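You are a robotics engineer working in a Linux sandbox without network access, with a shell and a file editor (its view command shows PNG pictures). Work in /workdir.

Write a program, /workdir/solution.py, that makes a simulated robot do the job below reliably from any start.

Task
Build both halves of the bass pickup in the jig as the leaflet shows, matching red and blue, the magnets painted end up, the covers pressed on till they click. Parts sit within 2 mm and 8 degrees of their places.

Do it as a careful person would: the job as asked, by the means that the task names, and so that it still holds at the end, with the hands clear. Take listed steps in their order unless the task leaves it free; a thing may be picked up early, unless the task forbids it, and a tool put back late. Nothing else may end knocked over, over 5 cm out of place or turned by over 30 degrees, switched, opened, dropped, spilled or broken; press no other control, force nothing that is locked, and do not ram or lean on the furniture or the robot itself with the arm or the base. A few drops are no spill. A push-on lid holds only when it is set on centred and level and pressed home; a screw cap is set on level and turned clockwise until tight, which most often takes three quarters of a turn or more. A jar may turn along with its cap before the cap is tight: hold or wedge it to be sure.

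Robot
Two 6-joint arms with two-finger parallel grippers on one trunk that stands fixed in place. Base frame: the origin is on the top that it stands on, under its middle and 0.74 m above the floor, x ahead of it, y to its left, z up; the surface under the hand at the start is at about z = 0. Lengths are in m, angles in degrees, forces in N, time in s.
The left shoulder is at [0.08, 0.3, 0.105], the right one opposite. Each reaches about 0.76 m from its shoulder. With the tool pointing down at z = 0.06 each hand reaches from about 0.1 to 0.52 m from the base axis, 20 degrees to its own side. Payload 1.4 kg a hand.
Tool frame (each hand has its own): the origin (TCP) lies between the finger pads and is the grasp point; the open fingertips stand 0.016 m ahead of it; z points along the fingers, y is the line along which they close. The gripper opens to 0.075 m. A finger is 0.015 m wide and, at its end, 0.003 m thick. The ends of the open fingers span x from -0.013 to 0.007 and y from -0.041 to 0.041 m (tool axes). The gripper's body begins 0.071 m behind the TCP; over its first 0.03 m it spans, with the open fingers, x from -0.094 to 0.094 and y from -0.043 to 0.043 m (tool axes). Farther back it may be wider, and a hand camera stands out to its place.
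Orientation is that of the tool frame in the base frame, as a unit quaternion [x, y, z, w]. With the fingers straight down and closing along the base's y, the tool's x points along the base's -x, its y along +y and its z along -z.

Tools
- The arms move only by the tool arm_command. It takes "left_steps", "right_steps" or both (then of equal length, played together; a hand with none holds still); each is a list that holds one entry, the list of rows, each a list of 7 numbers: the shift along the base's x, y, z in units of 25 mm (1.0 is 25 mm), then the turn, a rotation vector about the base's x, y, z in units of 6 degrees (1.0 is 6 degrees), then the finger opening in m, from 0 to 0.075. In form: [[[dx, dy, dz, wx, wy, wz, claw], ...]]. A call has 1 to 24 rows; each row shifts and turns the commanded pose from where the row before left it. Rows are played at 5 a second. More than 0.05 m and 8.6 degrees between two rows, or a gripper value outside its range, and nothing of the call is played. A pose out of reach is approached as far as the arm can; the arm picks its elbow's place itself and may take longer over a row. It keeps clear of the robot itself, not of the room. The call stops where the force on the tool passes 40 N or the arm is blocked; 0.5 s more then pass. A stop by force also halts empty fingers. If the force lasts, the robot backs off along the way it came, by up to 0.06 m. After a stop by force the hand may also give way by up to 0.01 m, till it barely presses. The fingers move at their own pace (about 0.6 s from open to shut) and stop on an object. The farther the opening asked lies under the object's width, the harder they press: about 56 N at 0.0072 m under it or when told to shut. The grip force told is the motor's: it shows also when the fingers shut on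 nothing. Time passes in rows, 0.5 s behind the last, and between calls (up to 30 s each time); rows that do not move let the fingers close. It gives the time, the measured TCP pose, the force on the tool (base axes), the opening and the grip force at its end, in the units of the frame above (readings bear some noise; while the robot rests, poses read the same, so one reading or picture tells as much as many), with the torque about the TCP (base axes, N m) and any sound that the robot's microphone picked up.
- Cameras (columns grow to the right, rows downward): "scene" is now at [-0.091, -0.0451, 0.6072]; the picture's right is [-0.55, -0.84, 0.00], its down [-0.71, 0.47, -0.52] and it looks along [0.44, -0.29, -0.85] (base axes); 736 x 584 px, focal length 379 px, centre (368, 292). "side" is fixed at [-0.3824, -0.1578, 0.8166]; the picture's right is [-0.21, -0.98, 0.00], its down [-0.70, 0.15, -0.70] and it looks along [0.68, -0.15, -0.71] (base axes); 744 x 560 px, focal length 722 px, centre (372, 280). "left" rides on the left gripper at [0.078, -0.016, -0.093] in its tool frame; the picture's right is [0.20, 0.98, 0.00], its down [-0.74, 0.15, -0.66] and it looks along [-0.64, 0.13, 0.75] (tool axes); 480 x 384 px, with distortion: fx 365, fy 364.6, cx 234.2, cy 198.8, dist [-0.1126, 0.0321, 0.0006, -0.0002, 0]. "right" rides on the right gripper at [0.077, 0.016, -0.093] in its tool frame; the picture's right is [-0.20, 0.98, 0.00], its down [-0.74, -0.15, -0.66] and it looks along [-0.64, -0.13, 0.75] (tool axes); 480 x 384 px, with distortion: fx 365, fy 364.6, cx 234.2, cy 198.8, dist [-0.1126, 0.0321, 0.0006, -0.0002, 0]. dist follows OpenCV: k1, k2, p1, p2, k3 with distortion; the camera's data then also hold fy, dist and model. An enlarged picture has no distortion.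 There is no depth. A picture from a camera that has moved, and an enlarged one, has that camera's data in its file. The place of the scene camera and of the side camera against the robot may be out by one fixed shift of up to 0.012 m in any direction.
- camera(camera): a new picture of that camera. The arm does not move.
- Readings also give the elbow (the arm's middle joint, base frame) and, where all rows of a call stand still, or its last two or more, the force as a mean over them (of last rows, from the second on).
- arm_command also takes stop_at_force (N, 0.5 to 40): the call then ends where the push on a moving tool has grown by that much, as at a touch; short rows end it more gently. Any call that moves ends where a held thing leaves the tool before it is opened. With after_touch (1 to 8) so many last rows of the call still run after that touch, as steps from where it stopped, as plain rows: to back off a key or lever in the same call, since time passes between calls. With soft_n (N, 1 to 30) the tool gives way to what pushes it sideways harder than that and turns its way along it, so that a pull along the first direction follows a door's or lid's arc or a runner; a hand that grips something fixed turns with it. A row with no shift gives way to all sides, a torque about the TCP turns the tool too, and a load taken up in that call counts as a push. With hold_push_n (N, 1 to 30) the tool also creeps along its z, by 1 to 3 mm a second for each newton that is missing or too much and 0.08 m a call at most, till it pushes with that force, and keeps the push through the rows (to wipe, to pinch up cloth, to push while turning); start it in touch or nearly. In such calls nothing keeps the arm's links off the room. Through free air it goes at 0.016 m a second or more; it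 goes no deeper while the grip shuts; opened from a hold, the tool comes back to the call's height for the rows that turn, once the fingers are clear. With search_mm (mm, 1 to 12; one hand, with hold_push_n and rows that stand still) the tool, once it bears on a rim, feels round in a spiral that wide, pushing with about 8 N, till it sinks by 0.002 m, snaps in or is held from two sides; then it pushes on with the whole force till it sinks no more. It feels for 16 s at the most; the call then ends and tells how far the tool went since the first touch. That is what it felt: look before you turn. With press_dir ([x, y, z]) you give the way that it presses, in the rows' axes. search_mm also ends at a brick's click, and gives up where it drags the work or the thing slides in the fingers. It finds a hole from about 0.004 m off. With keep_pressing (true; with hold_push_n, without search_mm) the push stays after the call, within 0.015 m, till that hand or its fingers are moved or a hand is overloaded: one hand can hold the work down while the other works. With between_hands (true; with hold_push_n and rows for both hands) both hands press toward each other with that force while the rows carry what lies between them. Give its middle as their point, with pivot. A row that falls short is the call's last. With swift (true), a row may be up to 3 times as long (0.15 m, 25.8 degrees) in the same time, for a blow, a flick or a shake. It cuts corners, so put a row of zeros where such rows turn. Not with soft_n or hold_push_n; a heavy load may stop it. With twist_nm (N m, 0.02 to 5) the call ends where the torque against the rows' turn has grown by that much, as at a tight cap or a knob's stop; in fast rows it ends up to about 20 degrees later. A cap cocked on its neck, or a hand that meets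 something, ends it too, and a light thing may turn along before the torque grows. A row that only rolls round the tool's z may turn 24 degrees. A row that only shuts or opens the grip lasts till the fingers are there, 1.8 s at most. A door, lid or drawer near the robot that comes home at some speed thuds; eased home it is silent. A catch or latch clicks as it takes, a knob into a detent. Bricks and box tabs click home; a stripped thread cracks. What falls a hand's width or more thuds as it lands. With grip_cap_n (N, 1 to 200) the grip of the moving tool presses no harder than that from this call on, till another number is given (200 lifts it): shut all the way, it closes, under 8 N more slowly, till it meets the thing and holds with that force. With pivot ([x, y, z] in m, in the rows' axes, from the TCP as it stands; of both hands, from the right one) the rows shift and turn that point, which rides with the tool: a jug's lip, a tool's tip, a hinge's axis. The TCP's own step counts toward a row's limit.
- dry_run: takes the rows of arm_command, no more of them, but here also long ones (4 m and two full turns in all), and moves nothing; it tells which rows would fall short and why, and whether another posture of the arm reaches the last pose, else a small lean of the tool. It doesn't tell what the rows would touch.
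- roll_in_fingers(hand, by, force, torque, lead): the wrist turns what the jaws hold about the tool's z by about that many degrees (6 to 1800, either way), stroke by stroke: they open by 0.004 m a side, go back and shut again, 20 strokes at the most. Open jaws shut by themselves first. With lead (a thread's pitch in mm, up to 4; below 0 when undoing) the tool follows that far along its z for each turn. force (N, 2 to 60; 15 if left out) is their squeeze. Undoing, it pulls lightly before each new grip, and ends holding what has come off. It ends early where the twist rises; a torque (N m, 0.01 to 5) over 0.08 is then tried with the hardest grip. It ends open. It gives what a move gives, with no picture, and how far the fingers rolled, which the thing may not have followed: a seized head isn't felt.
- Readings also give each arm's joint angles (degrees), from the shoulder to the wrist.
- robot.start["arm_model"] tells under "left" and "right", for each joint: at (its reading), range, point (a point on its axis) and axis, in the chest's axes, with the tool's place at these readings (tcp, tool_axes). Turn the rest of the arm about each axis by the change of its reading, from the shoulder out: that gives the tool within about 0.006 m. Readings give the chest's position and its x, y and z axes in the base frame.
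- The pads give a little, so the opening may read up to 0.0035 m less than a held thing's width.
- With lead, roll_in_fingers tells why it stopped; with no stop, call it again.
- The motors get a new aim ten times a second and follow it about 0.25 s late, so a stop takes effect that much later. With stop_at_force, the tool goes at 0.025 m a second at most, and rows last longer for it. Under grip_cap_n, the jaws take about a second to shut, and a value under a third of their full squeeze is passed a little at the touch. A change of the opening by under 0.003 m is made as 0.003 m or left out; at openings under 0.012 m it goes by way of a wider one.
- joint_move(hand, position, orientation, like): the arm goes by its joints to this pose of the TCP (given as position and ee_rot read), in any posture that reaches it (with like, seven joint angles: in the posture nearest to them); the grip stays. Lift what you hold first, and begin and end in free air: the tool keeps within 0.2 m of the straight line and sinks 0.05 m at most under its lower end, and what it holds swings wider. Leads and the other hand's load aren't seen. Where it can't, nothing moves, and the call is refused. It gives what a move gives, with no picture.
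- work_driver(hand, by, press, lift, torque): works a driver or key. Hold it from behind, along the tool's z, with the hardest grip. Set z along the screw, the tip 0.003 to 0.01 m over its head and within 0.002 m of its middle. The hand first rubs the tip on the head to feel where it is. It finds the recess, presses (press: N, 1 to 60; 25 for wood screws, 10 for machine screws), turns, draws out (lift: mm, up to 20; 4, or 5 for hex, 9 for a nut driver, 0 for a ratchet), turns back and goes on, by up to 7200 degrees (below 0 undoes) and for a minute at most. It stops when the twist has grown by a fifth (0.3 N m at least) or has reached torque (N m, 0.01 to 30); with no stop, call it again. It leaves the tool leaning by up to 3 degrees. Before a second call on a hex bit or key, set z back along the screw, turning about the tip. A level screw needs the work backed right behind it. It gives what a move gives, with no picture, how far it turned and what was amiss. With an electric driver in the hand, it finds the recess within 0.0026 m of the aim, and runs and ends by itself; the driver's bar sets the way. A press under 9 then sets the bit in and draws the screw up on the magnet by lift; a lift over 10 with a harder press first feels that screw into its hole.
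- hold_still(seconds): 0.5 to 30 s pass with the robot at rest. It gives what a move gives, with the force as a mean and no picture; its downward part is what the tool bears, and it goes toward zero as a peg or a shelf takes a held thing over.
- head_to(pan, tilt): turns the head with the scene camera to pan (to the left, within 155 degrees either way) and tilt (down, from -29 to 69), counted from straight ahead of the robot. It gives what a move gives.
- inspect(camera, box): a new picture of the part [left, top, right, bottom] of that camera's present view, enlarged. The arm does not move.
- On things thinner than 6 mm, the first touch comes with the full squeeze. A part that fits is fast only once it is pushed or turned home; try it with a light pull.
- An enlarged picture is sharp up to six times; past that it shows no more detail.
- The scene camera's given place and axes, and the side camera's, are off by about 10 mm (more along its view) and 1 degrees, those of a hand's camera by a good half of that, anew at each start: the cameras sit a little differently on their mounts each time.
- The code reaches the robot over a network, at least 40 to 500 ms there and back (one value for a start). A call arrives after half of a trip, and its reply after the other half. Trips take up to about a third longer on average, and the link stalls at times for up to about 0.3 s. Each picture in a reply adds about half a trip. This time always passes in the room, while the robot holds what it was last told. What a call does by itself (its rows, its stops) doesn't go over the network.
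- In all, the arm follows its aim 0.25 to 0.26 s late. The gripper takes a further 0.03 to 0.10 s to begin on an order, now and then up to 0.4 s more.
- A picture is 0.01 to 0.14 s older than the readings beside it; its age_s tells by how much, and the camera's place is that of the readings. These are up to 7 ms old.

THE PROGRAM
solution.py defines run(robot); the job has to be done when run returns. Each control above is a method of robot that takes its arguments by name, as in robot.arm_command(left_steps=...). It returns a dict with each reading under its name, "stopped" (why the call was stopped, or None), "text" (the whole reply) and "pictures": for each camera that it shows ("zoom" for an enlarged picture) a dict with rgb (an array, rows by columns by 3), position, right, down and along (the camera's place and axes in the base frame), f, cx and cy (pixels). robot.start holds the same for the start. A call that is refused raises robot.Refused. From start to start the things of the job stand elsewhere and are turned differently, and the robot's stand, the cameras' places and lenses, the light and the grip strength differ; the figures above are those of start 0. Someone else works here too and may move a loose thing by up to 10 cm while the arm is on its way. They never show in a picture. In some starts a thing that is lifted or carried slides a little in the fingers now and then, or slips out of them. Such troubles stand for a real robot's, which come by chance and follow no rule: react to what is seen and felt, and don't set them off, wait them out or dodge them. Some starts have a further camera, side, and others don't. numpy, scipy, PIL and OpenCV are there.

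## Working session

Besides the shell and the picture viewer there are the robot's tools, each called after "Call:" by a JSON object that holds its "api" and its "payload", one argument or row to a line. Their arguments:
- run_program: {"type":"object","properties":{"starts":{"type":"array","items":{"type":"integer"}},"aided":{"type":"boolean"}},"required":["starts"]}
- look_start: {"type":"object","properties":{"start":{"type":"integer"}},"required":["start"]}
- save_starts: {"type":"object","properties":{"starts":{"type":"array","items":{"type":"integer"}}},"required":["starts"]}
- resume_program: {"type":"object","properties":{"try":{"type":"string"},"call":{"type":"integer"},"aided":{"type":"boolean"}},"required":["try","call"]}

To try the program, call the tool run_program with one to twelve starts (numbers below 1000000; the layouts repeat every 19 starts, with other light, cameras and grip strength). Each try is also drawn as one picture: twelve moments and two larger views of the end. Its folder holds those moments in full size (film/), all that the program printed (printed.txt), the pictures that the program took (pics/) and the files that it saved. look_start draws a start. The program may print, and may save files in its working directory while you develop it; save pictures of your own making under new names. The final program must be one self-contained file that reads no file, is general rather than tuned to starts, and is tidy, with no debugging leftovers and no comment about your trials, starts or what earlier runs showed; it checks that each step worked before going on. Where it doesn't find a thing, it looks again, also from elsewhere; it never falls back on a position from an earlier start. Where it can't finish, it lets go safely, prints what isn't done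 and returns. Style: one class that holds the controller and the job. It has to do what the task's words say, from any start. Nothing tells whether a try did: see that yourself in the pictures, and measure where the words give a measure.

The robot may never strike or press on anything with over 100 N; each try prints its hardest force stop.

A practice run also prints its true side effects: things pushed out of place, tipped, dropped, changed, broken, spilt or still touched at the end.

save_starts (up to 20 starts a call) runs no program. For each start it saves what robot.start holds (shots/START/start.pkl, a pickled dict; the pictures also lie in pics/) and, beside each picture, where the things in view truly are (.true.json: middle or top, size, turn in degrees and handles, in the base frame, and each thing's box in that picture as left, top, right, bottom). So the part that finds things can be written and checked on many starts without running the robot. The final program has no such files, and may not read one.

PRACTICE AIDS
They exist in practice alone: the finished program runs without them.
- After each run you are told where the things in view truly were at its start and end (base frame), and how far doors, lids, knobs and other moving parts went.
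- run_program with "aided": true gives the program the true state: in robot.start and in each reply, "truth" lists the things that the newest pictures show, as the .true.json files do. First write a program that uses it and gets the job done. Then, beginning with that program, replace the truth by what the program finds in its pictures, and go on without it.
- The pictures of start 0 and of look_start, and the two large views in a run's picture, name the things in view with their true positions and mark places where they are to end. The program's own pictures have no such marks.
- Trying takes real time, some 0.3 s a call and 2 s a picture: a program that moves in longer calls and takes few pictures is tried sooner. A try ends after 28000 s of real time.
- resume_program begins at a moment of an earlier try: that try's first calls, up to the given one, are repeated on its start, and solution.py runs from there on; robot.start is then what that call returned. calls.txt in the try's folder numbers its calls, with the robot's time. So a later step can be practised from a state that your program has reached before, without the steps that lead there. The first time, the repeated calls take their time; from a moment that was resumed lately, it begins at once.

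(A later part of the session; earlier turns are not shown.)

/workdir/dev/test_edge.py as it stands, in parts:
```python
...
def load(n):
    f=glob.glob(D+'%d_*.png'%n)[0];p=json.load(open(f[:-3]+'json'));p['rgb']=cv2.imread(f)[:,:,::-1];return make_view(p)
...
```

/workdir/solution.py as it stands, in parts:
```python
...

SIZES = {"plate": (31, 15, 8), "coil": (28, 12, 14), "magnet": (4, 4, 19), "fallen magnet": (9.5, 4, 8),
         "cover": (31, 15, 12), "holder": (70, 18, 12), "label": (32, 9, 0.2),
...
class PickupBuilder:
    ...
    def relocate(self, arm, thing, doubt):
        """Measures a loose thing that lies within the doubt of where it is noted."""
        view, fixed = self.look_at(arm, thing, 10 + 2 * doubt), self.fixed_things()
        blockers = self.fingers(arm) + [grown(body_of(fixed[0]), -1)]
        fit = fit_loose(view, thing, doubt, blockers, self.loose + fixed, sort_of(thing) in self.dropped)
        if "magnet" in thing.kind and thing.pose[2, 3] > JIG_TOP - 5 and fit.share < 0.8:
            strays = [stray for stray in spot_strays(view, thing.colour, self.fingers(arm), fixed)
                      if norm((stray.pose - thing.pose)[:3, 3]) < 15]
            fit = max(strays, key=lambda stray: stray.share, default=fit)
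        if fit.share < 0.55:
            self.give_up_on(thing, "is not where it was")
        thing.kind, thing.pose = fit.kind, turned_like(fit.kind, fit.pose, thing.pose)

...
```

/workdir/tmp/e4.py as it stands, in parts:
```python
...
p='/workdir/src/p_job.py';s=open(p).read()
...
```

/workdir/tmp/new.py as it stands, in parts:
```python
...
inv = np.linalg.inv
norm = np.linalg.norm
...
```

```bash
cd /workdir && cp tmp/solution_040.py solution.py && for s in 969 973 974 976 981 984 986 987; do echo "== $s: $(grep -h 'Setback\|Not done\|END\|Error' runs/041_start$s/printed.txt | sed 's/Setback: //; s/^the //; s/stopped in row.*the held.*/SLIP/; s/ row.* at.*//; s/fallen magnet/fm/; s/is out of the hands. reach/NOREACH/; s/is not where it was/GONE/' | uniq -c | awk '{c=$1; $1=""; printf "%s%s;", $0, (c>1?" x"c:"")}' | cut -c1-620)"; done; grep -h '  touch ' runs/041*/printed.txt | grep -v load | sed 's/.*touch //; s/ steps//; s/F \[.* \([-0-9.]\+\) *\]/F\1/; s/lean /L/' | tr '\n' '|'
```

```text
== 969:  TEST drop; magnet GONE; TEST drop x2; 669/969 END built 14 real 1464 cpu 148;
== 973:  plate GONE; TEST drop; plate is not in its place; TEST drop x2; left arm stopped: SLIP; cover would not go in; 1073/1704 END built 14 real 2669 cpu 311;
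== 974:  TEST drop x3; right arm stopped: SLIP; cover would not go in; 1014/1690 END built 14 real 2496 cpu 168;
== 976:  right arm stopped: SLIP; coil GONE; TEST drop x3; cover GONE x2; if time.time()-T0>LIMIT: raise RuntimeError('dev time limit'); RuntimeError: dev time limit; 999/2025 END built 13 real 3012 cpu 532;
== 981:  TEST drop x2; magnet GONE; TEST drop; 765/1218 END built 14 real 1839 cpu 189;
== 984:  TEST drop; plate is not in its place x2; TEST drop; fm GONE x9; fm NOREACH; fm GONE x2; magnet GONE; fm GONE x7; fm NOREACH; if time.time()-T0>LIMIT: raise RuntimeError('dev time limit'); RuntimeError: dev time limit; 909/1879 END built 7 real 3000 cpu 882;
== 986:  TEST drop x2; left arm stopped: SLIP; TEST drop; cover would not go in x4; if time.time()-T0>LIMIT: raise RuntimeError('dev time limit'); RuntimeError: dev time limit; 1310/1753 END built 12 real 3002 cpu 221;
== 987:  TEST drop x2; fingers missed the magnet; fm GONE; TEST drop; magnet GONE; 887/1451 END built 14 real 2079 cpu 250;
3 -3.4 F5. L41 |3 -5.2 F4.2 L0 |3 -4.2 F3.2 L37 |3 -3.3 F5.5 L10 |2 -2.4 F6.4 L0 |2 -0.9 F5.7 L38 |3 -4.0 F6. L41 |3 -3.6 F5.3 L41 |3 -3.7 F7.2 L17 |2 -1.3 F4.6 L38 |3 -2.7 F12.4 L41 |3 -4.3 F3.6 L35 |3 -3.5 F6.8 L1 |3 -3.0 F7.6 L41 |3 -3.5 F11.7 L40 |4 -10.9 F3.4 L48 |2 -2.1 F4.6 L40 |3 -4.8 F3. L36 |3 -3.8 F5.5 L38 |3 -3.9 F2.9 L18 |3 -2.8 F6.1 L38 |3 -3.9 F7.1 L41 |
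```

```bash
cd /workdir && awk '/TEST drop/{c++} c>=2' runs/041_start984/printed.txt | grep 'found\|reloc\|NO PLAN\|hover' | cut -c1-170 | head -14; echo; awk '/INSTALL cover red/{c++} c>=1' runs/041_start986/printed.txt | grep ' m \|hold\|Setback\|hover' | sed 's/  */ /g' | cut -c1-125 | head -34; ls runs/041_start984/pics/*_zoom.png | wc -l
```

```text
326/546  found rfal(318,155,21|1.5)
328/546  found rfal(283,58,37|1.5)
330/567  hover fallen magnet [317.7 153.9  22.2] left MOVE tilt 17 open 20 cost 86 q [16. 27. 85. 82. 79. 46.]
332/567   reloc 0.55 0.25 [0. 0. 0. 0. 0. 0.] fal z 22.2 true [314, 148, 16, 14] -71.0 106
336/580  hover fallen magnet [282.5  57.6  37.3] left MOVE tilt 13 open 30 cost 117 q [37. 31. 73. 84. 79. 32.]
338/580   reloc 0.46 0.52 [0. 0. 0. 0. 0. 0.] fal z 37.3 true [358, 29, 0, -1] 124.0 0
346/602  hover magnet [171.9 282.5   0. ] left direct tilt 0 open 30 cost 0 q [ -3. -29. 136.  72.  90.  42.]
348/602   reloc 0.92 [-0.4 -0.6 -2.5  0.   0.   0. ] mag z -2.5 true [171, 275, 0, -1] 54.0 0
351/607   reloc 0.94 [-1.5 -0.4 -0.2  0.   0.  -0. ] mag z -2.7 true [171, 275, 0, -1] 54.0 0
380/656  hover magnet [314.9 354.3   0. ] left direct tilt 0 open 30 cost 0 q [ -9.   8. 106.  66.  90.  -9.]
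382/656   reloc 0.81 [-0.8 -0.1 -1.8  0.   0.   0. ] mag z -1.8 true [315, 345, 0, -1] 68.0 0
385/661   reloc 0.93 [-0.3 -0.8 -0.3  0.   0.   0. ] mag z -2.1 true [315, 345, 0, -1] 68.0 0
412/706  hover magnet [334.4 445.6   0. ] left direct tilt 0 open 30 cost 0 q [-23.  18.  93.  68.  90. -24.]
414/706   reloc 0.92 [-1.   0.1 -1.9  0.   0.  -0. ] mag z -1.9 true [339, 431, 0, -1] 79.0 0

692/1041 hover cover [498.4 179.4 0. ] left direct tilt 10 open 52 cost 6 q [14. 42. 57. 74. 97. 47.]
704/1054 hold 0.81 [ 0.2 0. 0. -0.2 -0.8 0.1] gap 29.5
704/1054 m 0.81 0.92 [-1.2 1.1 30.6 0.7 -0.5 0.1] F [ 0.9 -0.6 -0.4] true [363, 173, 57, 57] -135.0 0
706/1057 m 0.86 0.97 [ 0.2 0.9 11. 0.5 0.7 0. ] F [ 0.4 -0.4 0.1] true [364, 174, 37, 37] -135.0 1
712/1064 m 0.86 0.94 [-0. -1.1 10.6 -0.1 1. -0. ] F [ 0.7 -0.3 1.1] true [365, 173, 36, 37] -135.0 1
719/1073 m 0.88 0.80 [ 1.1 -1.4 8.8 0. 0.9 0. ] F [-0.7 -0.8 3. ] true [366, 173, 35, 35] -135.0 1
722/1075 hold 0.84 [ 0. 0. 0. -0.1 -0. 0. ] gap 29.5
722/1075 m 0.84 0.98 [ 0.3 0.3 18.1 0.3 1. 0. ] F [-0.1 0.2 -1.2] true [364, 174, 44, 44] -135.0 1
724/1077 m 0.88 0.85 [ 1.4 -1.9 13.2 -0.2 -0.3 -0.1] F [ 0.6 -0.4 0.7] true [367, 173, 39, 39] -135.0 1
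730/1084 m 0.86 0.99 [ 0.1 -0.6 13. -0. -0.1 -0.1] F [ 0.9 -0.1 -0.3] true [365, 173, 39, 39] -135.0 1
736/1091 m 0.85 0.98 [ 0.6 -0.4 12.8 0. -0.3 -0.1] F [ 0.9 -0.3 0.1] true [365, 173, 39, 39] -135.0 1
742/1098 m 0.86 0.82 [ 0.4 0. 12.8 -0. -0.3 -0.1] F [ 1.6 -0.9 0. ] true [364, 173, 39, 39] -135.0 1
749/1106 m 0.87 0.95 [ 0. -2.3 8.6 -0. 0.1 -0. ] F [-0.8 0.1 3.1] true [366, 172, 35, 35] -135.0 0
752/1108 hold 0.83 [-0. 0. 0.1 -0.1 -0. 0. ] gap 29.5
752/1108 m 0.83 0.84 [-0.1 -1.9 17.5 0.3 0.2 -0.1] F [ 0.6 -0.6 -0.1] true [365, 172, 44, 44] -135.0 0
754/1110 m 0.86 0.98 [ 0.8 -0.8 13.3 -0.1 -0.3 -0. ] F [ 0.7 -1.3 1. ] true [365, 173, 39, 40] -135.0 1
760/1117 m 0.85 0.97 [ 1.6 -1.3 12.6 -0.3 -0.5 -0. ] F [ 1.9 -0.9 0.4] true [366, 173, 38, 39] -135.0 1
765/1123 m 0.87 0.98 [ 1.6 -1.1 12.6 -0.2 -0.6 0. ] F [ 1.2 -1.3 -0.5] true [366, 174, 38, 39] -135.0 1
768/1127 m 0.89 0.91 [-1. -0.9 4.5 -0.1 7.3 -0.8] F [-0.1 -0.6 8.6] true [365, 172, 27, 31] -136.0 7
771/1129 hold 0.88 [ 0.1 -0. -0.2 -0. 0.4 -0.1] gap 29.5
771/1129 m 0.88 0.93 [-2.7 1.7 18. 0.1 7.9 -0.7] F [ 0.7 -0.2 -0.6] true [362, 173, 40, 44] -136.0 7
773/1132 m 0.87 0.78 [ 1.8 -0.7 13. -0.3 -0.4 0.2] F [ 1.1 0.2 -0.1] true [366, 174, 39, 39] -135.0 1
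779/1139 m 0.89 0.90 [-1.7 0.8 12.7 -0.1 0.3 0.1] F [ 1.5 -0.4 0.1] true [363, 173, 39, 39] -135.0 0
785/1146 m 0.88 0.90 [-1.4 -2.1 12.7 -0.7 0.3 0. ] F [0.7 0.1 0. ] true [365, 171, 39, 39] -135.0 1
788/1149 m 0.89 0.90 [-0.2 -0.1 12.6 -0.3 -0.2 0.1] F [ 1.2 -1.7 0.5] true [364, 173, 39, 39] -135.0 1
796/1160 m 0.89 0.87 [-0.7 0.4 8.5 0.1 0.3 -0.2] F [-0.8 -0.2 11.4] true [364, 173, 35, 35] -135.0 0
799/1162 hold 0.88 [ 0. -0. -0. -0. 0. -0.] gap 29.5
799/1162 m 0.88 0.97 [-1.5 2.1 17.1 0.2 0.4 -0.2] F [-0.4 0.2 -0.8] true [362, 174, 43, 43] -135.0 0
802/1165 m 0.87 0.90 [-0.1 0. 13. 0.1 0.2 0.1] F [-0.9 -0.6 -1.1] true [364, 173, 39, 39] -135.0 0
808/1172 m 0.89 0.90 [-0.3 -0. 13.6 0. 0.3 0.1] F [-0.1 0.8 -0.4] true [364, 173, 40, 40] -135.0 0
814/1179 m 0.86 0.91 [ 1.8 -0.6 14.1 -0. -0.2 0.2] F [ 0.1 -1.4 -0.6] true [366, 174, 40, 40] -135.0 1
820/1186 m 0.90 0.91 [ 0.5 -1.2 14.6 -0.3 0.2 0.2] F [ 0.6 -0.3 -0.3] true [365, 173, 41, 41] -135.0 1
827/1195 m 0.87 0.77 [ 0.3 1.6 8.7 -0.5 -0.1 0.1] F [ 0.6 -0.3 6.3] true [363, 175, 35, 35] -135.0 1
830/1197 hold 0.86 [-0. 0. 0.1 -0. 0. 0. ] gap 29.5
350
```

```bash
cd /workdir && grep -n 'DEAD_BAND =\|FINE_JOINTS =\|STIFFNESS =' src/d_arm.py | cut -c1-160; sed -n '/^def gear_play/,/^$/p' src/d_arm.py; python3 - <<'EOF'
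import pickle,numpy as np
M=pickle.load(open('runs/041_start986/moves.pkl','rb'));D=180/np.pi
f=lambda v:' '.join('%5.2f'%x for x in v)
for m in M:
    if 724<=m['n']<=750 and m['path']:
        c=m['plays'][-1][0];w=(m['path'][-1]-m['q0'])*D;g=(m['q1']-m['q0'])*D;J=[0,1,3]
        print(m['n'],m['by'][-2][:4],'want',f(w[J]),'| got',f(g[[0,1,3,2,4]]),'| lead',f(((c[-2]-m['plays'][-1][1])*D)[J]),'| lag+',f(m['lag'][1][J]*D),'-',f(m['lag'][-1][J]*D))
EOF
```

```text
6:FINE_JOINTS = [1, 3, 4, 5]
7:DEAD_BAND = np.array([0.62, 1.4, 1.2, 1.0, 1.05, 1.0]) * DEG        # how far a joint trails its command
9:STIFFNESS = np.array([80, 80, 80, 10, 10, 10]) * 1000.0             # N mm a radian
def gear_play(lead):
    """How far the links trail the motors while the commands lead these by so much."""
    play = GEAR_GIVE * np.clip(lead, -2 * DEAD_BAND, 2 * DEAD_BAND)
    play[0] = BASE_PLAY * np.tanh(lead[0] / (0.15 * DEG))
    return play

724 nudg want  0.00  0.00  0.28 | got -0.09 -0.00  0.73  0.01 -0.00 | lead  0.05 -0.85  1.09 | lag+  0.52  1.49  1.59 - -0.57 -1.77 -1.53
725 nudg want  0.00  0.00 -0.47 | got -0.27 -0.04 -0.20  0.03 -0.28 | lead  0.21 -0.81 -1.65 | lag+  0.52  1.49  1.44 - -0.57 -1.77 -1.53
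726 nudg want  0.00  0.00 -0.33 | got  0.25  0.09 -0.56 -0.00 -0.27 | lead  0.06 -0.90 -1.31 | lag+  0.52  1.49  1.44 - -0.57 -1.77 -1.62
727 nudg want  0.00  0.00  0.25 | got -0.01 -0.09  0.28  0.09  0.11 | lead  0.06 -0.81  1.30 | lag+  0.52  1.49  1.44 - -0.57 -1.77 -1.54
728 nudg want  0.00  0.00 -0.12 | got -0.19 -0.00 -0.05  0.00  0.18 | lead  0.17 -0.80 -1.49 | lag+  0.52  1.49  1.43 - -0.57 -1.77 -1.54
730 nudg want  0.00  0.00 -0.08 | got  0.03 -0.01 -0.10  0.01  0.02 | lead  0.14 -0.80 -1.44 | lag+  0.52  1.49  1.43 - -0.57 -1.77 -1.57
731 nudg want  0.00  0.00  0.00 | got  0.21 -0.01  0.03 -0.01  0.08 | lead  0.04 -0.79 -0.68 | lag+  0.52  1.49  1.43 - -0.57 -1.77 -1.56
732 nudg want  0.00  0.00  0.00 | got -0.19 -0.03  0.00  0.05  0.55 | lead  0.14 -0.76 -0.68 | lag+  0.52  1.49  1.43 - -0.57 -1.77 -1.56
733 nudg want  0.00  0.00  0.00 | got  0.13 -0.00 -0.04  0.05 -0.54 | lead  0.07 -0.76 -0.65 | lag+  0.52  1.49  1.43 - -0.57 -1.77 -1.56
734 nudg want  0.00  0.00  0.00 | got -0.07  0.00 -0.02 -0.03  0.09 | lead  0.11 -0.76 -0.63 | lag+  0.52  1.49  1.43 - -0.57 -1.77 -1.56
736 nudg want  0.00  0.00 -0.08 | got -0.13 -0.01 -0.44  0.03 -0.00 | lead  0.19 -0.76 -1.14 | lag+  0.52  1.49  1.43 - -0.57 -1.77 -1.56
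737 nudg want  0.00  0.00  0.31 | got  0.25  0.02  0.18 -0.01 -0.23 | lead  0.04 -0.77  1.43 | lag+  0.52  1.49  1.43 - -0.57 -1.77 -1.44
738 nudg want  0.00  0.00  0.17 | got -0.25 -0.04  0.14  0.05  0.42 | lead  0.18 -0.74  1.39 | lag+  0.52  1.49  1.47 - -0.57 -1.77 -1.44
739 nudg want  0.00  0.00  0.00 | got  0.23  0.01  0.01  0.01 -0.67 | lead  0.05 -0.75  0.64 | lag+  0.52  1.49  1.48 - -0.57 -1.77 -1.44
740 nudg want  0.00  0.00  0.00 | got  0.22 -0.04 -0.01 -0.03  0.49 | lead -0.04 -0.71  0.65 | lag+  0.52  1.49  1.48 - -0.57 -1.77 -1.44
742 nudg want  0.00  0.00 -0.18 | got -0.21 -0.03 -0.09  0.05  0.00 | lead  0.05 -0.68 -1.40 | lag+  0.52  1.49  1.48 - -0.57 -1.77 -1.44
743 nudg want  0.00  0.00 -0.16 | got -0.18 -0.01  0.05  0.04 -0.45 | lead  0.14 -0.68 -1.53 | lag+  0.52  1.49  1.48 - -0.57 -1.77 -1.47
744 nudg want  0.00  0.00 -0.27 | got  0.12  0.01 -0.48 -0.03 -0.30 | lead  0.08 -0.69 -1.39 | lag+  0.52  1.49  1.48 - -0.57 -1.77 -1.71
745 nudg want  0.00  0.00  0.26 | got  0.13 -0.00  0.35  0.02  0.15 | lead  0.02 -0.69  1.29 | lag+  0.52  1.49  1.48 - -0.57 -1.77 -1.63
746 nudg want  0.00  0.00 -0.10 | got -0.05 -0.02 -0.35  0.02  0.29 | lead  0.04 -0.67 -1.29 | lag+  0.52  1.49  1.45 - -0.57 -1.77 -1.63
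747 nudg want  0.00  1.34  0.00 | got -0.14  0.80  0.02 -0.02 -0.04 | lead  0.10  1.97 -0.50 | lag+  0.52  1.49  1.45 - -0.57 -1.77 -1.54
749 rise want  0.01 -0.42  1.85 | got  0.28 -0.24  2.28 -1.86  0.04 | lead -0.02 -1.90  0.97 | lag+  0.52  1.49  1.45 - -0.57 -1.77 -1.54
```

```bash
cd /workdir && grep -n 'BASE_PLAY =\|GEAR_GIVE =' src/d_arm.py | cut -c1-160; python3 - <<'EOF'
import pickle,numpy as np,glob
D=180/np.pi;R=[]
for d in sorted(glob.glob('runs/041_*')+glob.glob('runs/036_*')+glob.glob('runs/03[0-4]_*')):
    try: M=pickle.load(open(d+'/moves.pkl','rb'))
    except Exception: continue
    r=[]
    for a,m in zip(M,M[1:]):
        if m['by'][-3:-1]==['trim','nudge'] or ('trim' in m['by'] and 'insert' in m['by']):
            if not m['plays'] or not a['plays']: continue
            l0=(m['c0']-a['plays'][-1][1])[0]*D;l1=(m['c0']-m['plays'][0][1])[0]*D
            r.append((abs(l0+l1)/2,abs(l1-l0),abs(m['q1']-m['q0'])[0]*D))
    if r:
        r=np.array(r);R.append(r)
        if '041' in d or '036' in d: print(d[5:],len(r),'lead',np.percentile(r[:,0],(10,50,90)).round(2),'flop>0.08: %.2f'%np.mean(r[:,2]>.08),'by lead',[('%.2f'%np.mean(r[s,2]>.08) if s.sum()>2 else '-') for lo in(0,.1,.2,.3) for s in [(r[:,0]>=lo)&(r[:,0]<lo+.1+(lo>.25))]])
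R=np.vstack(R)
for lo in np.arange(0,.55,.05):
    s=(R[:,0]>=lo)&(R[:,0]<lo+.05)
    if s.any(): print('%.2f'%lo,s.sum(),'motor',np.percentile(R[s,1],(50,90)).round(2),'model',np.percentile(R[s,2],(50,90)).round(2))
EOF
```

```text
8:GEAR_GIVE = np.array([0.0, 0.05, 0.03, 0.18, 0.2, 0.08])            # link against motor, per lead of the command
10:BASE_PLAY = 0.2 * DEG
036_start1909 89 lead [0.08 0.24 0.35] flop>0.08: 0.25 by lead ['0.41', '0.32', '0.16', '0.19']
036_start1910 108 lead [0.08 0.2  0.32] flop>0.08: 0.18 by lead ['0.40', '0.23', '0.00', '0.25']
041_start969 119 lead [0.05 0.18 0.31] flop>0.08: 0.21 by lead ['0.40', '0.14', '0.23', '0.06']
041_start973 258 lead [0.02 0.1  0.21] flop>0.08: 0.43 by lead ['0.48', '0.42', '0.31', '0.00']
041_start974 284 lead [0.02 0.16 0.31] flop>0.08: 0.40 by lead ['0.55', '0.30', '0.33', '0.36']
041_start976 123 lead [0.05 0.18 0.29] flop>0.08: 0.32 by lead ['0.43', '0.32', '0.24', '0.30']
041_start981 143 lead [0.04 0.16 0.31] flop>0.08: 0.31 by lead ['0.30', '0.37', '0.23', '0.25']
041_start984 83 lead [0.04 0.15 0.32] flop>0.08: 0.29 by lead ['0.65', '0.19', '0.20', '0.08']
041_start986 370 lead [0.03 0.13 0.25] flop>0.08: 0.33 by lead ['0.45', '0.30', '0.19', '0.26']
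041_start987 163 lead [0.08 0.15 0.26] flop>0.08: 0.26 by lead ['0.26', '0.27', '0.24', '0.22']
0.00 285 motor [0.03 0.1 ] model [0.07 0.22]
0.05 337 motor [0.03 0.1 ] model [0.07 0.21]
0.10 399 motor [0.03 0.09] model [0.05 0.17]
0.15 374 motor [0.03 0.08] model [0.04 0.12]
0.20 289 motor [0.03 0.1 ] model [0.04 0.12]
0.25 167 motor [0.03 0.11] model [0.04 0.12]
0.30 109 motor [0.04 0.1 ] model [0.04 0.11]
0.35 60 motor [0.02 0.09] model [0.02 0.09]
0.40 26 motor [0.02 0.11] model [0.02 0.11]
0.45 4 motor [0.01 0.04] model [0.01 0.04]
0.50 3 motor [0.11 0.12] model [0.11 0.12]
```

```bash
cd /workdir && sed -n '/^def motor_angles/,/^$/p' src/d_arm.py; cat > dev/flop.py <<'EOF'
import pickle,numpy as np,glob,sys
D=180/np.pi;A=[]
for d in sorted(sum((glob.glob('runs/'+p) for p in sys.argv[1:]),[])):
    M=[m for m in pickle.load(open(d+'/moves.pkl','rb')) if m['plays']];S=[s for s in pickle.load(open(d+'/shots.pkl','rb')) if s['tag'].endswith('insert measure') and s['fits'] and s['load'][0]!='magnet'];r=[]
    for a,b in zip(S,S[1:]):
        mm=[m for m in M if a['n']<=m['n']<b['n']]
        if not mm or not all('trim' in m['by'] for m in mm): continue
        m0=M[M.index(mm[0])-1] if 0 else [m for m in M if m['n']<a['n']][-1];m1=mm[-1]
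        o=np.array([80,300 if m1['arm']=='left' else -300]);p=b['tool'][:3,3];u=p[:2]-o;R=np.linalg.norm(u);t=np.array([-u[1],u[0],0])/R
        Ja,Jb=a['fits'][-1]['pose'],b['fits'][-1]['pose'];dj=((Jb@np.linalg.inv(Ja)@np.r_[p,1])[:3]-p)@t/R*D
        dm=(m1['plays'][-1][1]-m0['plays'][-1][1])[0]*D;dq=(m1['q1']-m0['q1'])[0]*D;lead=(m1['c0']-m1['plays'][-1][1])[0]*D
        if abs(dj)<1: r.append((dq-dj,dm,dq-dm,abs(lead+dm/2),dj))
    r=np.array(r);A.append(r);print(d[5:],len(r),'true sd %.3f motor sd %.3f model err sd %.3f'%(r[:,0].std(),r[:,1].std(),r[:,4].std()),'true/motor %.2f'%(r[:,0]@r[:,1]/(r[:,1]@r[:,1])))
A=np.vstack(A)
for lo,hi in((0,.08),(.08,.16),(.16,.24),(.24,1)):
    r=A[(A[:,3]>=lo)&(A[:,3]<hi)];print(lo,len(r),'true sd %.3f motor sd %.3f model err sd %.3f'%(r[:,0].std(),r[:,1].std(),r[:,4].std()),'true/motor %.2f'%(r[:,0]@r[:,1]/(r[:,1]@r[:,1])))
EOF
python3 dev/flop.py '041_*' '036_*'
```

```text
def motor_angles(arm, reply):
    """The joint readings, sharpened with the finer reading of the tool's pose."""
    angles = np.radians(reply[arm.name + "_joint angles"])[JOINTS]
    frames = links(arm, angles)
    tool = frames[-1] @ arm.tool
    read = pose(*np.array(reply[arm.name + "_position"]) * 1000 + arm.shift,
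                *Rotation.from_quat(reply[arm.name + "_ee_rot"]).as_rotvec())
    miss = np.r_[read[:3, 3] - tool[:3, 3], coordinates(read @ inv(tool))[3:]]
    weight = np.repeat([1 / 0.1, 1 / 8e-4], 3)
    slope = np.vstack([jacobian(arm, frames, tool[:3, 3]) * weight[:, None], np.eye(6) / 6e-4])
    return angles + np.linalg.lstsq(slope, np.r_[miss * weight, np.zeros(6)], rcond=None)[0]

036_start1909 6 true sd 0.053 motor sd 0.014 model err sd 0.040 true/motor 3.04
036_start1910 5 true sd 0.058 motor sd 0.030 model err sd 0.047 true/motor 1.34
041_start969 6 true sd 0.024 motor sd 0.040 model err sd 0.032 true/motor 0.41
041_start973 33 true sd 0.362 motor sd 0.094 model err sd 0.190 true/motor 3.80
041_start974 34 true sd 0.246 motor sd 0.068 model err sd 0.134 true/motor 3.45
041_start976 5 true sd 0.029 motor sd 0.034 model err sd 0.055 true/motor 0.06
041_start981 8 true sd 0.152 motor sd 0.046 model err sd 0.072 true/motor 2.88
041_start984 6 true sd 0.104 motor sd 0.044 model err sd 0.055 true/motor 1.82
041_start986 56 true sd 0.212 motor sd 0.058 model err sd 0.104 true/motor 3.49
041_start987 6 true sd 0.045 motor sd 0.049 model err sd 0.054 true/motor 0.48
0 46 true sd 0.338 motor sd 0.078 model err sd 0.176 true/motor 4.28
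0.08 51 true sd 0.242 motor sd 0.070 model err sd 0.122 true/motor 3.37
0.16 37 true sd 0.141 motor sd 0.050 model err sd 0.080 true/motor 2.63
0.24 31 true sd 0.112 motor sd 0.056 model err sd 0.067 true/motor 1.67
```

```bash
cd /workdir && ls && cmp solution.py tmp/solution_040.py && echo same && diff <(cat src_040/[a-z]_*.py) <(cat src/[a-z]_*.py)
```

```text
dev
exp
pics
runs
shots
solution.py
src
src_017
src_018
src_023
src_028
src_035
src_037
src_040
src_flip
start0
tmp
same
754a755,760
> def is_uncovered(view, coil):
>     """Whether a coil's coloured top is in plain sight."""
>     points = apply(inv(view.pose) @ coil.pose, np.mgrid[-24:25:4, -8:9:16, 14:15].reshape(3, -1).T)
>     return np.mean(np.log(sample(view.rgb, project(view, points)[None]) + 20) @ PAINT[coil.colour] > 0.35) > 0.6
> 
> 
1170c1176
<             if self.tool(arm)[2, 3] > goal[2, 3] + 3.5:
---
>             if self.tool(arm)[2, 3] > goal[2, 3] + (1.5 if arm.force[2] > 10 else 3.5):
1609c1615
<         self.settle(arm, raised(thing.pose @ plan.tool, 3 * (thing.kind == "fallen magnet" and thing.pose[2, 3] > 8)))
---
>         self.settle(arm, raised(thing.pose @ plan.tool, 3 * (thing.kind == "fallen magnet")))
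1745a1752,1753
>         if seat.kind == "cover" and is_uncovered(view, make_thing("coil", seat.half, jig @ seat.base.pose)):
>             return None
1821a1830
>         sort, part, still_held = sort_of(seat), None, self.builder.load is not None
1823c1832
<         sort, part = sort_of(seat), None
---
>         seat.visited = seat.visited and not still_held
```

```bash
cd /workdir && cat src/m_motion.py
```

```text
# ---------------------------------------------------------------- the controller and the job

class Setback(Exception):
    """A step went wrong in a way that calls for a fresh look."""


class Failure(Exception):
    """A step can't be done."""


class PickupBuilder:
    """Finds the parts, and guides each one into its place by the hand's camera."""

    def __init__(self, robot):
        self.robot = robot
        self.arms = [make_arm(robot.start, name) for name in ("left", "right")]
        self.trunk = trunk_bodies(np.zeros(3), self.arms)
        self.jig = self.leaflet = self.builder = None
        self.loose, self.built = [], []     # things on the table; parts in the jig, in its frame
        self.tabletop = []                  # places where things have been seen to stand
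        self.mirages = []                   # places where a thing was sought in vain
        self.shunned = []                   # grasps that failed
        self.outdated = False               # a part has gone astray and is still to be sought
        self.dropped = set()                # the sorts of which a part has gone astray
        self.clicks = 0
        self.corrections = {}               # how the fixed cameras truly sit

    # ------------------------------------------------------------ moving

    def take_reading(self, reply):
        self.clicks += bool(re.search("heard:.*(snap|click)", reply["text"]))
        for arm in self.arms:
            arm.motors = motor_angles(arm, reply)
            arm.angles = arm.motors - gear_play(arm.command - arm.motors) + arm.offset
            arm.gap = reply[arm.name + "_finger_gap"] * 1000
            arm.force = np.array(reply.get(arm.name + "_mean force", reply[arm.name + "_contact_force"]))

    def tool(self, arm):
        return tool_pose(arm, arm.angles)

    def rows(self, arm, commands, split=True):
        """The rows that lead through these joint commands, each with the command that it reaches."""
        result, before, waiting = [], arm.command, list(commands)
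        while waiting:
            origin, goal = tool_pose(arm, before), tool_pose(arm, waiting[0])
            shift, turn = goal[:3, 3] - origin[:3, 3], coordinates(goal @ inv(origin))[3:]
            if split and (norm(shift) > 49 or norm(turn) > 8.4 * DEG):
                waiting.insert(0, (before + waiting[0]) / 2)
            else:
                before = waiting.pop(0)
                result.append((np.r_[shift / 25, turn / (6 * DEG), arm.opening / 1000].tolist(), before))
        return result

    def play(self, arm, commands, **options):
        """Plays joint commands and returns the robot's last reply."""
        rows = self.rows(arm, commands)
        for part in np.array_split(np.arange(len(rows)), -(-len(rows) // 24)):
            reply = self.robot.arm_command(**{arm.name + "_steps": [[rows[i][0] for i in part]]}, **options)
            arm.command = rows[part[-1]][1]
            self.take_reading(reply)
            if reply["stopped"]:
                raise Setback(f"the {arm.name} arm stopped: {reply['stopped']}")
            if "out of reach" in reply["text"]:
                raise Setback(f"the {arm.name} arm could not follow")
            if arm.load is not None and arm.gap < 3:
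                raise Setback(f"the {arm.load.kind} slipped out")
        return reply

    def move(self, arm, path, speed=0.8, free=True):
        """Follows a path of postures, leading each joint by as much as friction holds it back."""
        if path is None:
            raise Setback("the way is out of the arm's reach")
        path = np.array([arm.angles, *path])
        frames = [tool_pose(arm, angles) for angles in path]
        steps = [coordinates(inv(a) @ b) for a, b in zip(frames, frames[1:])]
        marks = np.cumsum([0] + [max(norm(step[:3]) / 45, norm(step[3:]) / (7.5 * DEG), 1e-6) for step in steps])
        stations, stride = [marks[-1]], 0.025
        while stations[0] > stride:
            stations.insert(0, stations[0] - stride)
            stride = min(2.2 * stride, speed, max(0.6 * stations[0], 0.15))
        held, way, commands = path[0].copy(), np.zeros(6), []
        for station in stations:
            angles = np.array([np.interp(station, marks, joint) for joint in path.T])
            moving = np.abs(angles - held) > 0.02 * DEG
            way[moving], held[moving] = np.sign(angles - held)[moving], angles[moving]
            lag = np.where(way > 0, arm.lag[1], arm.lag[-1]) * np.abs(way)
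            commands.append(np.where(way != 0, held - arm.offset + lag, arm.command))
        rests = 1 if path[-1, 2] > 32 * DEG else 6      # an outstretched arm comes to rest late
        reply = self.play(arm, commands + [commands[-1]] + [commands[-1] - lag / 2] * rests)
        trailed = commands[-1] + arm.offset - arm.angles
        if free:
            if (np.abs(trailed) > 4 * DEAD_BAND.clip(DEG)).any():
                raise Setback(f"the {arm.name} arm fell short of its goal")
            for sign, lags in arm.lag.items():
                stuck = sign * (arm.angles - path[0]) < 0.04 * DEG
                change = sign * np.clip(sign * trailed, 0.3 * DEAD_BAND, 1.8 * DEAD_BAND) - lags
                lags += np.where(stuck, 0.9 * change + sign * 0.05 * DEG, 0.35 * change) * (way == sign)
        return reply

    def straight(self, arm, goal, speed=0.45, free=True):
        return self.move(arm, straight_path(arm, arm.angles, goal), speed, free)

    def set_fingers(self, arm, opening, **options):
        arm.opening = float(opening)
        return self.play(arm, [arm.command] * 2, **options)

    def regain(self, arm):
        """Makes the commanded pose known again by sending the arm to where it stands."""
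        self.take_reading(self.robot.hold_still(seconds=1.0))
        here, arm.command = tool_pose(arm, arm.motors), arm.motors
        with suppress(self.robot.Refused):
            self.take_reading(self.robot.joint_move(
                hand=arm.name, position=((here[:3, 3] - arm.shift) / 1000).tolist(),
                orientation=Rotation.from_matrix(here[:3, :3]).as_quat().tolist(),
                like=np.insert(arm.motors / DEG, 2, 0).tolist()))

    def nudge(self, arm, frame, goal, tolerance, **options):
        """Takes a frame that rides on the hand toward the goal by the shoulder and the wrist, which step finest.

        A joint stays still if its share of the way is within its tolerance. Returns whether any moved.
        """
        scale = np.array([1, 1, 1, 30])
        slope = jacobian(arm, links(arm, arm.angles), frame[:3, 3])[np.ix_([0, 1, 2, 5], FINE_JOINTS)] * scale[:, None]
        miss = np.r_[goal[:3, 3] - frame[:3, 3], coordinates(goal @ inv(frame))[5]] * scale
        turns = np.linalg.solve(slope, miss)
        turns[np.abs(turns) * norm(slope, axis=0) < tolerance] = 0
        if turns.any():
            self.move(arm, [arm.angles + np.eye(6)[:, FINE_JOINTS] @ turns], **options)
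        return turns.any()

    def trim(self, arm, hold, goal, tolerance):
        """Nudges till the readings put the frame that is held so at the goal. Returns whether that took any."""
        count = 0
        while count < 5 and self.nudge(arm, self.tool(arm) @ hold, goal, tolerance):
            count += 1
        return count > 0

    def settle(self, arm, goal, tolerance=0.8):
        """Brings the tool to the goal on a straight line, and then closer than friction would leave it."""
        self.straight(arm, goal, 0.4)
        self.trim(arm, np.eye(4), goal, tolerance)

    def touch_down(self, arm, steps=6):
        """Lowers the tool in small steps until it bears lightly on something."""
        goal = self.tool(arm)
        for _ in range(steps):
            goal = raised(goal, -3)
            self.nudge(arm, self.tool(arm), goal, (0, 0.5, 9, 9), speed=0.08, free=False)
            if self.tool(arm)[2, 3] > goal[2, 3] + (1.5 if arm.force[2] > 10 else 3.5):
                break

    def rise(self, arm, height):
        """Lifts the tool; at the end of the arm's reach by the shoulder alone."""
        self.move(arm, rising_path(arm, arm.angles, height) or [arm.angles - np.eye(6)[1] * height / 600], 0.5)
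```

```bash
cd /workdir && sed -n 1,90p src/d_arm.py; cat dev/flop.py; cat dev/mk.sh
```

```text
# ---------------------------------------------------------------- the arm's mechanics

JOINTS = [0, 1, 3, 4, 5, 6]                                         # the readings list one fixed joint too
FINE_JOINTS = [1, 3, 4, 5]
DEAD_BAND = np.array([0.62, 1.4, 1.2, 1.0, 1.05, 1.0]) * DEG        # how far a joint trails its command
GEAR_GIVE = np.array([0.0, 0.05, 0.03, 0.18, 0.2, 0.08])            # link against motor, per lead of the command
STIFFNESS = np.array([80, 80, 80, 10, 10, 10]) * 1000.0             # N mm a radian
BASE_PLAY = 0.2 * DEG
DOWN = pose(ry=np.pi)                                               # fingers down, the hand camera toward -x
READY = np.radians([0, 10, 105, 65, 90, 0])
PARKED = np.radians([0, -35, 85, 70, 90, 0])


def make_arm(start, name):
    """An arm's model and state.

    Its angles are the true ones: the motors' less their play, plus the offset. The shift takes
    its own readings into the frame in which the things are noted.
    """
    model, chest = start["arm_model"][name], np.round(start["chest position"], 3)
    axes = np.array(model["axis"])[JOINTS]
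    angles = np.radians(model["at"])[JOINTS]
    tool = pose(*(model["tcp"] + chest) * 1000, *Rotation.from_matrix(np.transpose(model["tool_axes"])).as_rotvec())
    lens = make_view(start["pictures"][name])
    return SimpleNamespace(
        name=name, axes=axes / norm(axes, axis=1, keepdims=True), tool=tool, zero=angles,
        points=(np.array(model["point"])[JOINTS] + chest) * 1000, limits=np.radians(model["range"])[JOINTS],
        lens=lens, mount=inv(tool) @ lens.pose, mount_share=0.5,
        motors=angles, angles=angles, command=angles, offset=np.zeros(6), shift=np.zeros(3), sightings=None,
        lag={1: DEAD_BAND.copy(), -1: -DEAD_BAND}, opening=75.0, gap=75.0, load=None, hold=None)


def links(arm, angles):
    """How each link has moved from the model's posture."""
    frames, frame = [], np.eye(4)
    for axis, point, angle in zip(arm.axes, arm.points, angles - arm.zero):
        turn = pose(0, 0, 0, *axis * angle)
        turn[:3, 3] = point - turn[:3, :3] @ point
        frame = frame @ turn
        frames.append(frame)
    return np.array(frames)


def tool_pose(arm, angles):
    return links(arm, angles)[-1] @ arm.tool


def jacobian(arm, frames, point):
    """The shift of a point on the hand, and the hand's turn, for each joint."""
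    axes = np.einsum("nij,nj->ni", frames[:, :3, :3], arm.axes)
    pivots = np.einsum("nij,nj->ni", frames[:, :3, :3], arm.points) + frames[:, :3, 3]
    return np.vstack([np.cross(axes, point - pivots).T, axes.T])


def solve(arm, goal, angles, margin=5 * DEG):
    """The joint angles near the given ones that put the tool at the goal, or None."""
    low, high = arm.limits.T + arm.offset + [[margin], [-margin]]
    low[2] = 20 * DEG + margin      # the elbow stays bent
    for _ in range(25):
        frames = links(arm, angles)
        tool = frames[-1] @ arm.tool
        miss = np.r_[goal[:3, 3] - tool[:3, 3], coordinates(goal @ inv(tool))[3:]] * LEVER
        if norm(miss) < 0.01:
            return angles
        slope = jacobian(arm, frames, tool[:3, 3]) * LEVER[:, None]
        step = np.linalg.solve(slope.T @ slope + np.eye(6), slope.T @ miss)
        angles, before = np.clip(angles + step * min(1, 0.6 / np.abs(step).max()), low, high), angles
        if np.abs(angles - before).max() < 0.02 * np.abs(step).max():
            break
    return None


def motor_angles(arm, reply):
    """The joint readings, sharpened with the finer reading of the tool's pose."""
    angles = np.radians(reply[arm.name + "_joint angles"])[JOINTS]
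    frames = links(arm, angles)
    tool = frames[-1] @ arm.tool
    read = pose(*np.array(reply[arm.name + "_position"]) * 1000 + arm.shift,
                *Rotation.from_quat(reply[arm.name + "_ee_rot"]).as_rotvec())
    miss = np.r_[read[:3, 3] - tool[:3, 3], coordinates(read @ inv(tool))[3:]]
    weight = np.repeat([1 / 0.1, 1 / 8e-4], 3)
    slope = np.vstack([jacobian(arm, frames, tool[:3, 3]) * weight[:, None], np.eye(6) / 6e-4])
    return angles + np.linalg.lstsq(slope, np.r_[miss * weight, np.zeros(6)], rcond=None)[0]


def fit_arm(arm, jig):
    """Finds the joint offsets and the shift with which all the arm's sightings show the jig in this pose."""
    spread = np.r_[np.radians([2, 0.7, 0.7, 2, 2, 2]), 30, 30, 3]
import pickle,numpy as np,glob,sys
D=180/np.pi;A=[]
for d in sorted(sum((glob.glob('runs/'+p) for p in sys.argv[1:]),[])):
    M=[m for m in pickle.load(open(d+'/moves.pkl','rb')) if m['plays']];S=[s for s in pickle.load(open(d+'/shots.pkl','rb')) if s['tag'].endswith('insert measure') and s['fits'] and s['load'][0]!='magnet'];r=[]
    for a,b in zip(S,S[1:]):
        mm=[m for m in M if a['n']<=m['n']<b['n']]
        if not mm or not all('trim' in m['by'] for m in mm): continue
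        m0=M[M.index(mm[0])-1] if 0 else [m for m in M if m['n']<a['n']][-1];m1=mm[-1]
        o=np.array([80,300 if m1['arm']=='left' else -300]);p=b['tool'][:3,3];u=p[:2]-o;R=np.linalg.norm(u);t=np.array([-u[1],u[0],0])/R
        Ja,Jb=a['fits'][-1]['pose'],b['fits'][-1]['pose'];dj=((Jb@np.linalg.inv(Ja)@np.r_[p,1])[:3]-p)@t/R*D
        dm=(m1['plays'][-1][1]-m0['plays'][-1][1])[0]*D;dq=(m1['q1']-m0['q1'])[0]*D;lead=(m1['c0']-m1['plays'][-1][1])[0]*D
        if abs(dj)<1: r.append((dq-dj,dm,dq-dm,abs(lead+dm/2),dj))
    r=np.array(r);A.append(r);print(d[5:],len(r),'true sd %.3f motor sd %.3f model err sd %.3f'%(r[:,0].std(),r[:,1].std(),r[:,4].std()),'true/motor %.2f'%(r[:,0]@r[:,1]/(r[:,1]@r[:,1])))
A=np.vstack(A)
for lo,hi in((0,.08),(.08,.16),(.16,.24),(.24,1)):
    r=A[(A[:,3]>=lo)&(A[:,3]<hi)];print(lo,len(r),'true sd %.3f motor sd %.3f model err sd %.3f'%(r[:,0].std(),r[:,1].std(),r[:,4].std()),'true/motor %.2f'%(r[:,0]@r[:,1]/(r[:,1]@r[:,1])))
cd /workdir && cat src/[a-y]_*.py dev/hooks.py > solution.py && python3 -c "import solution" && wc -l solution.py
```

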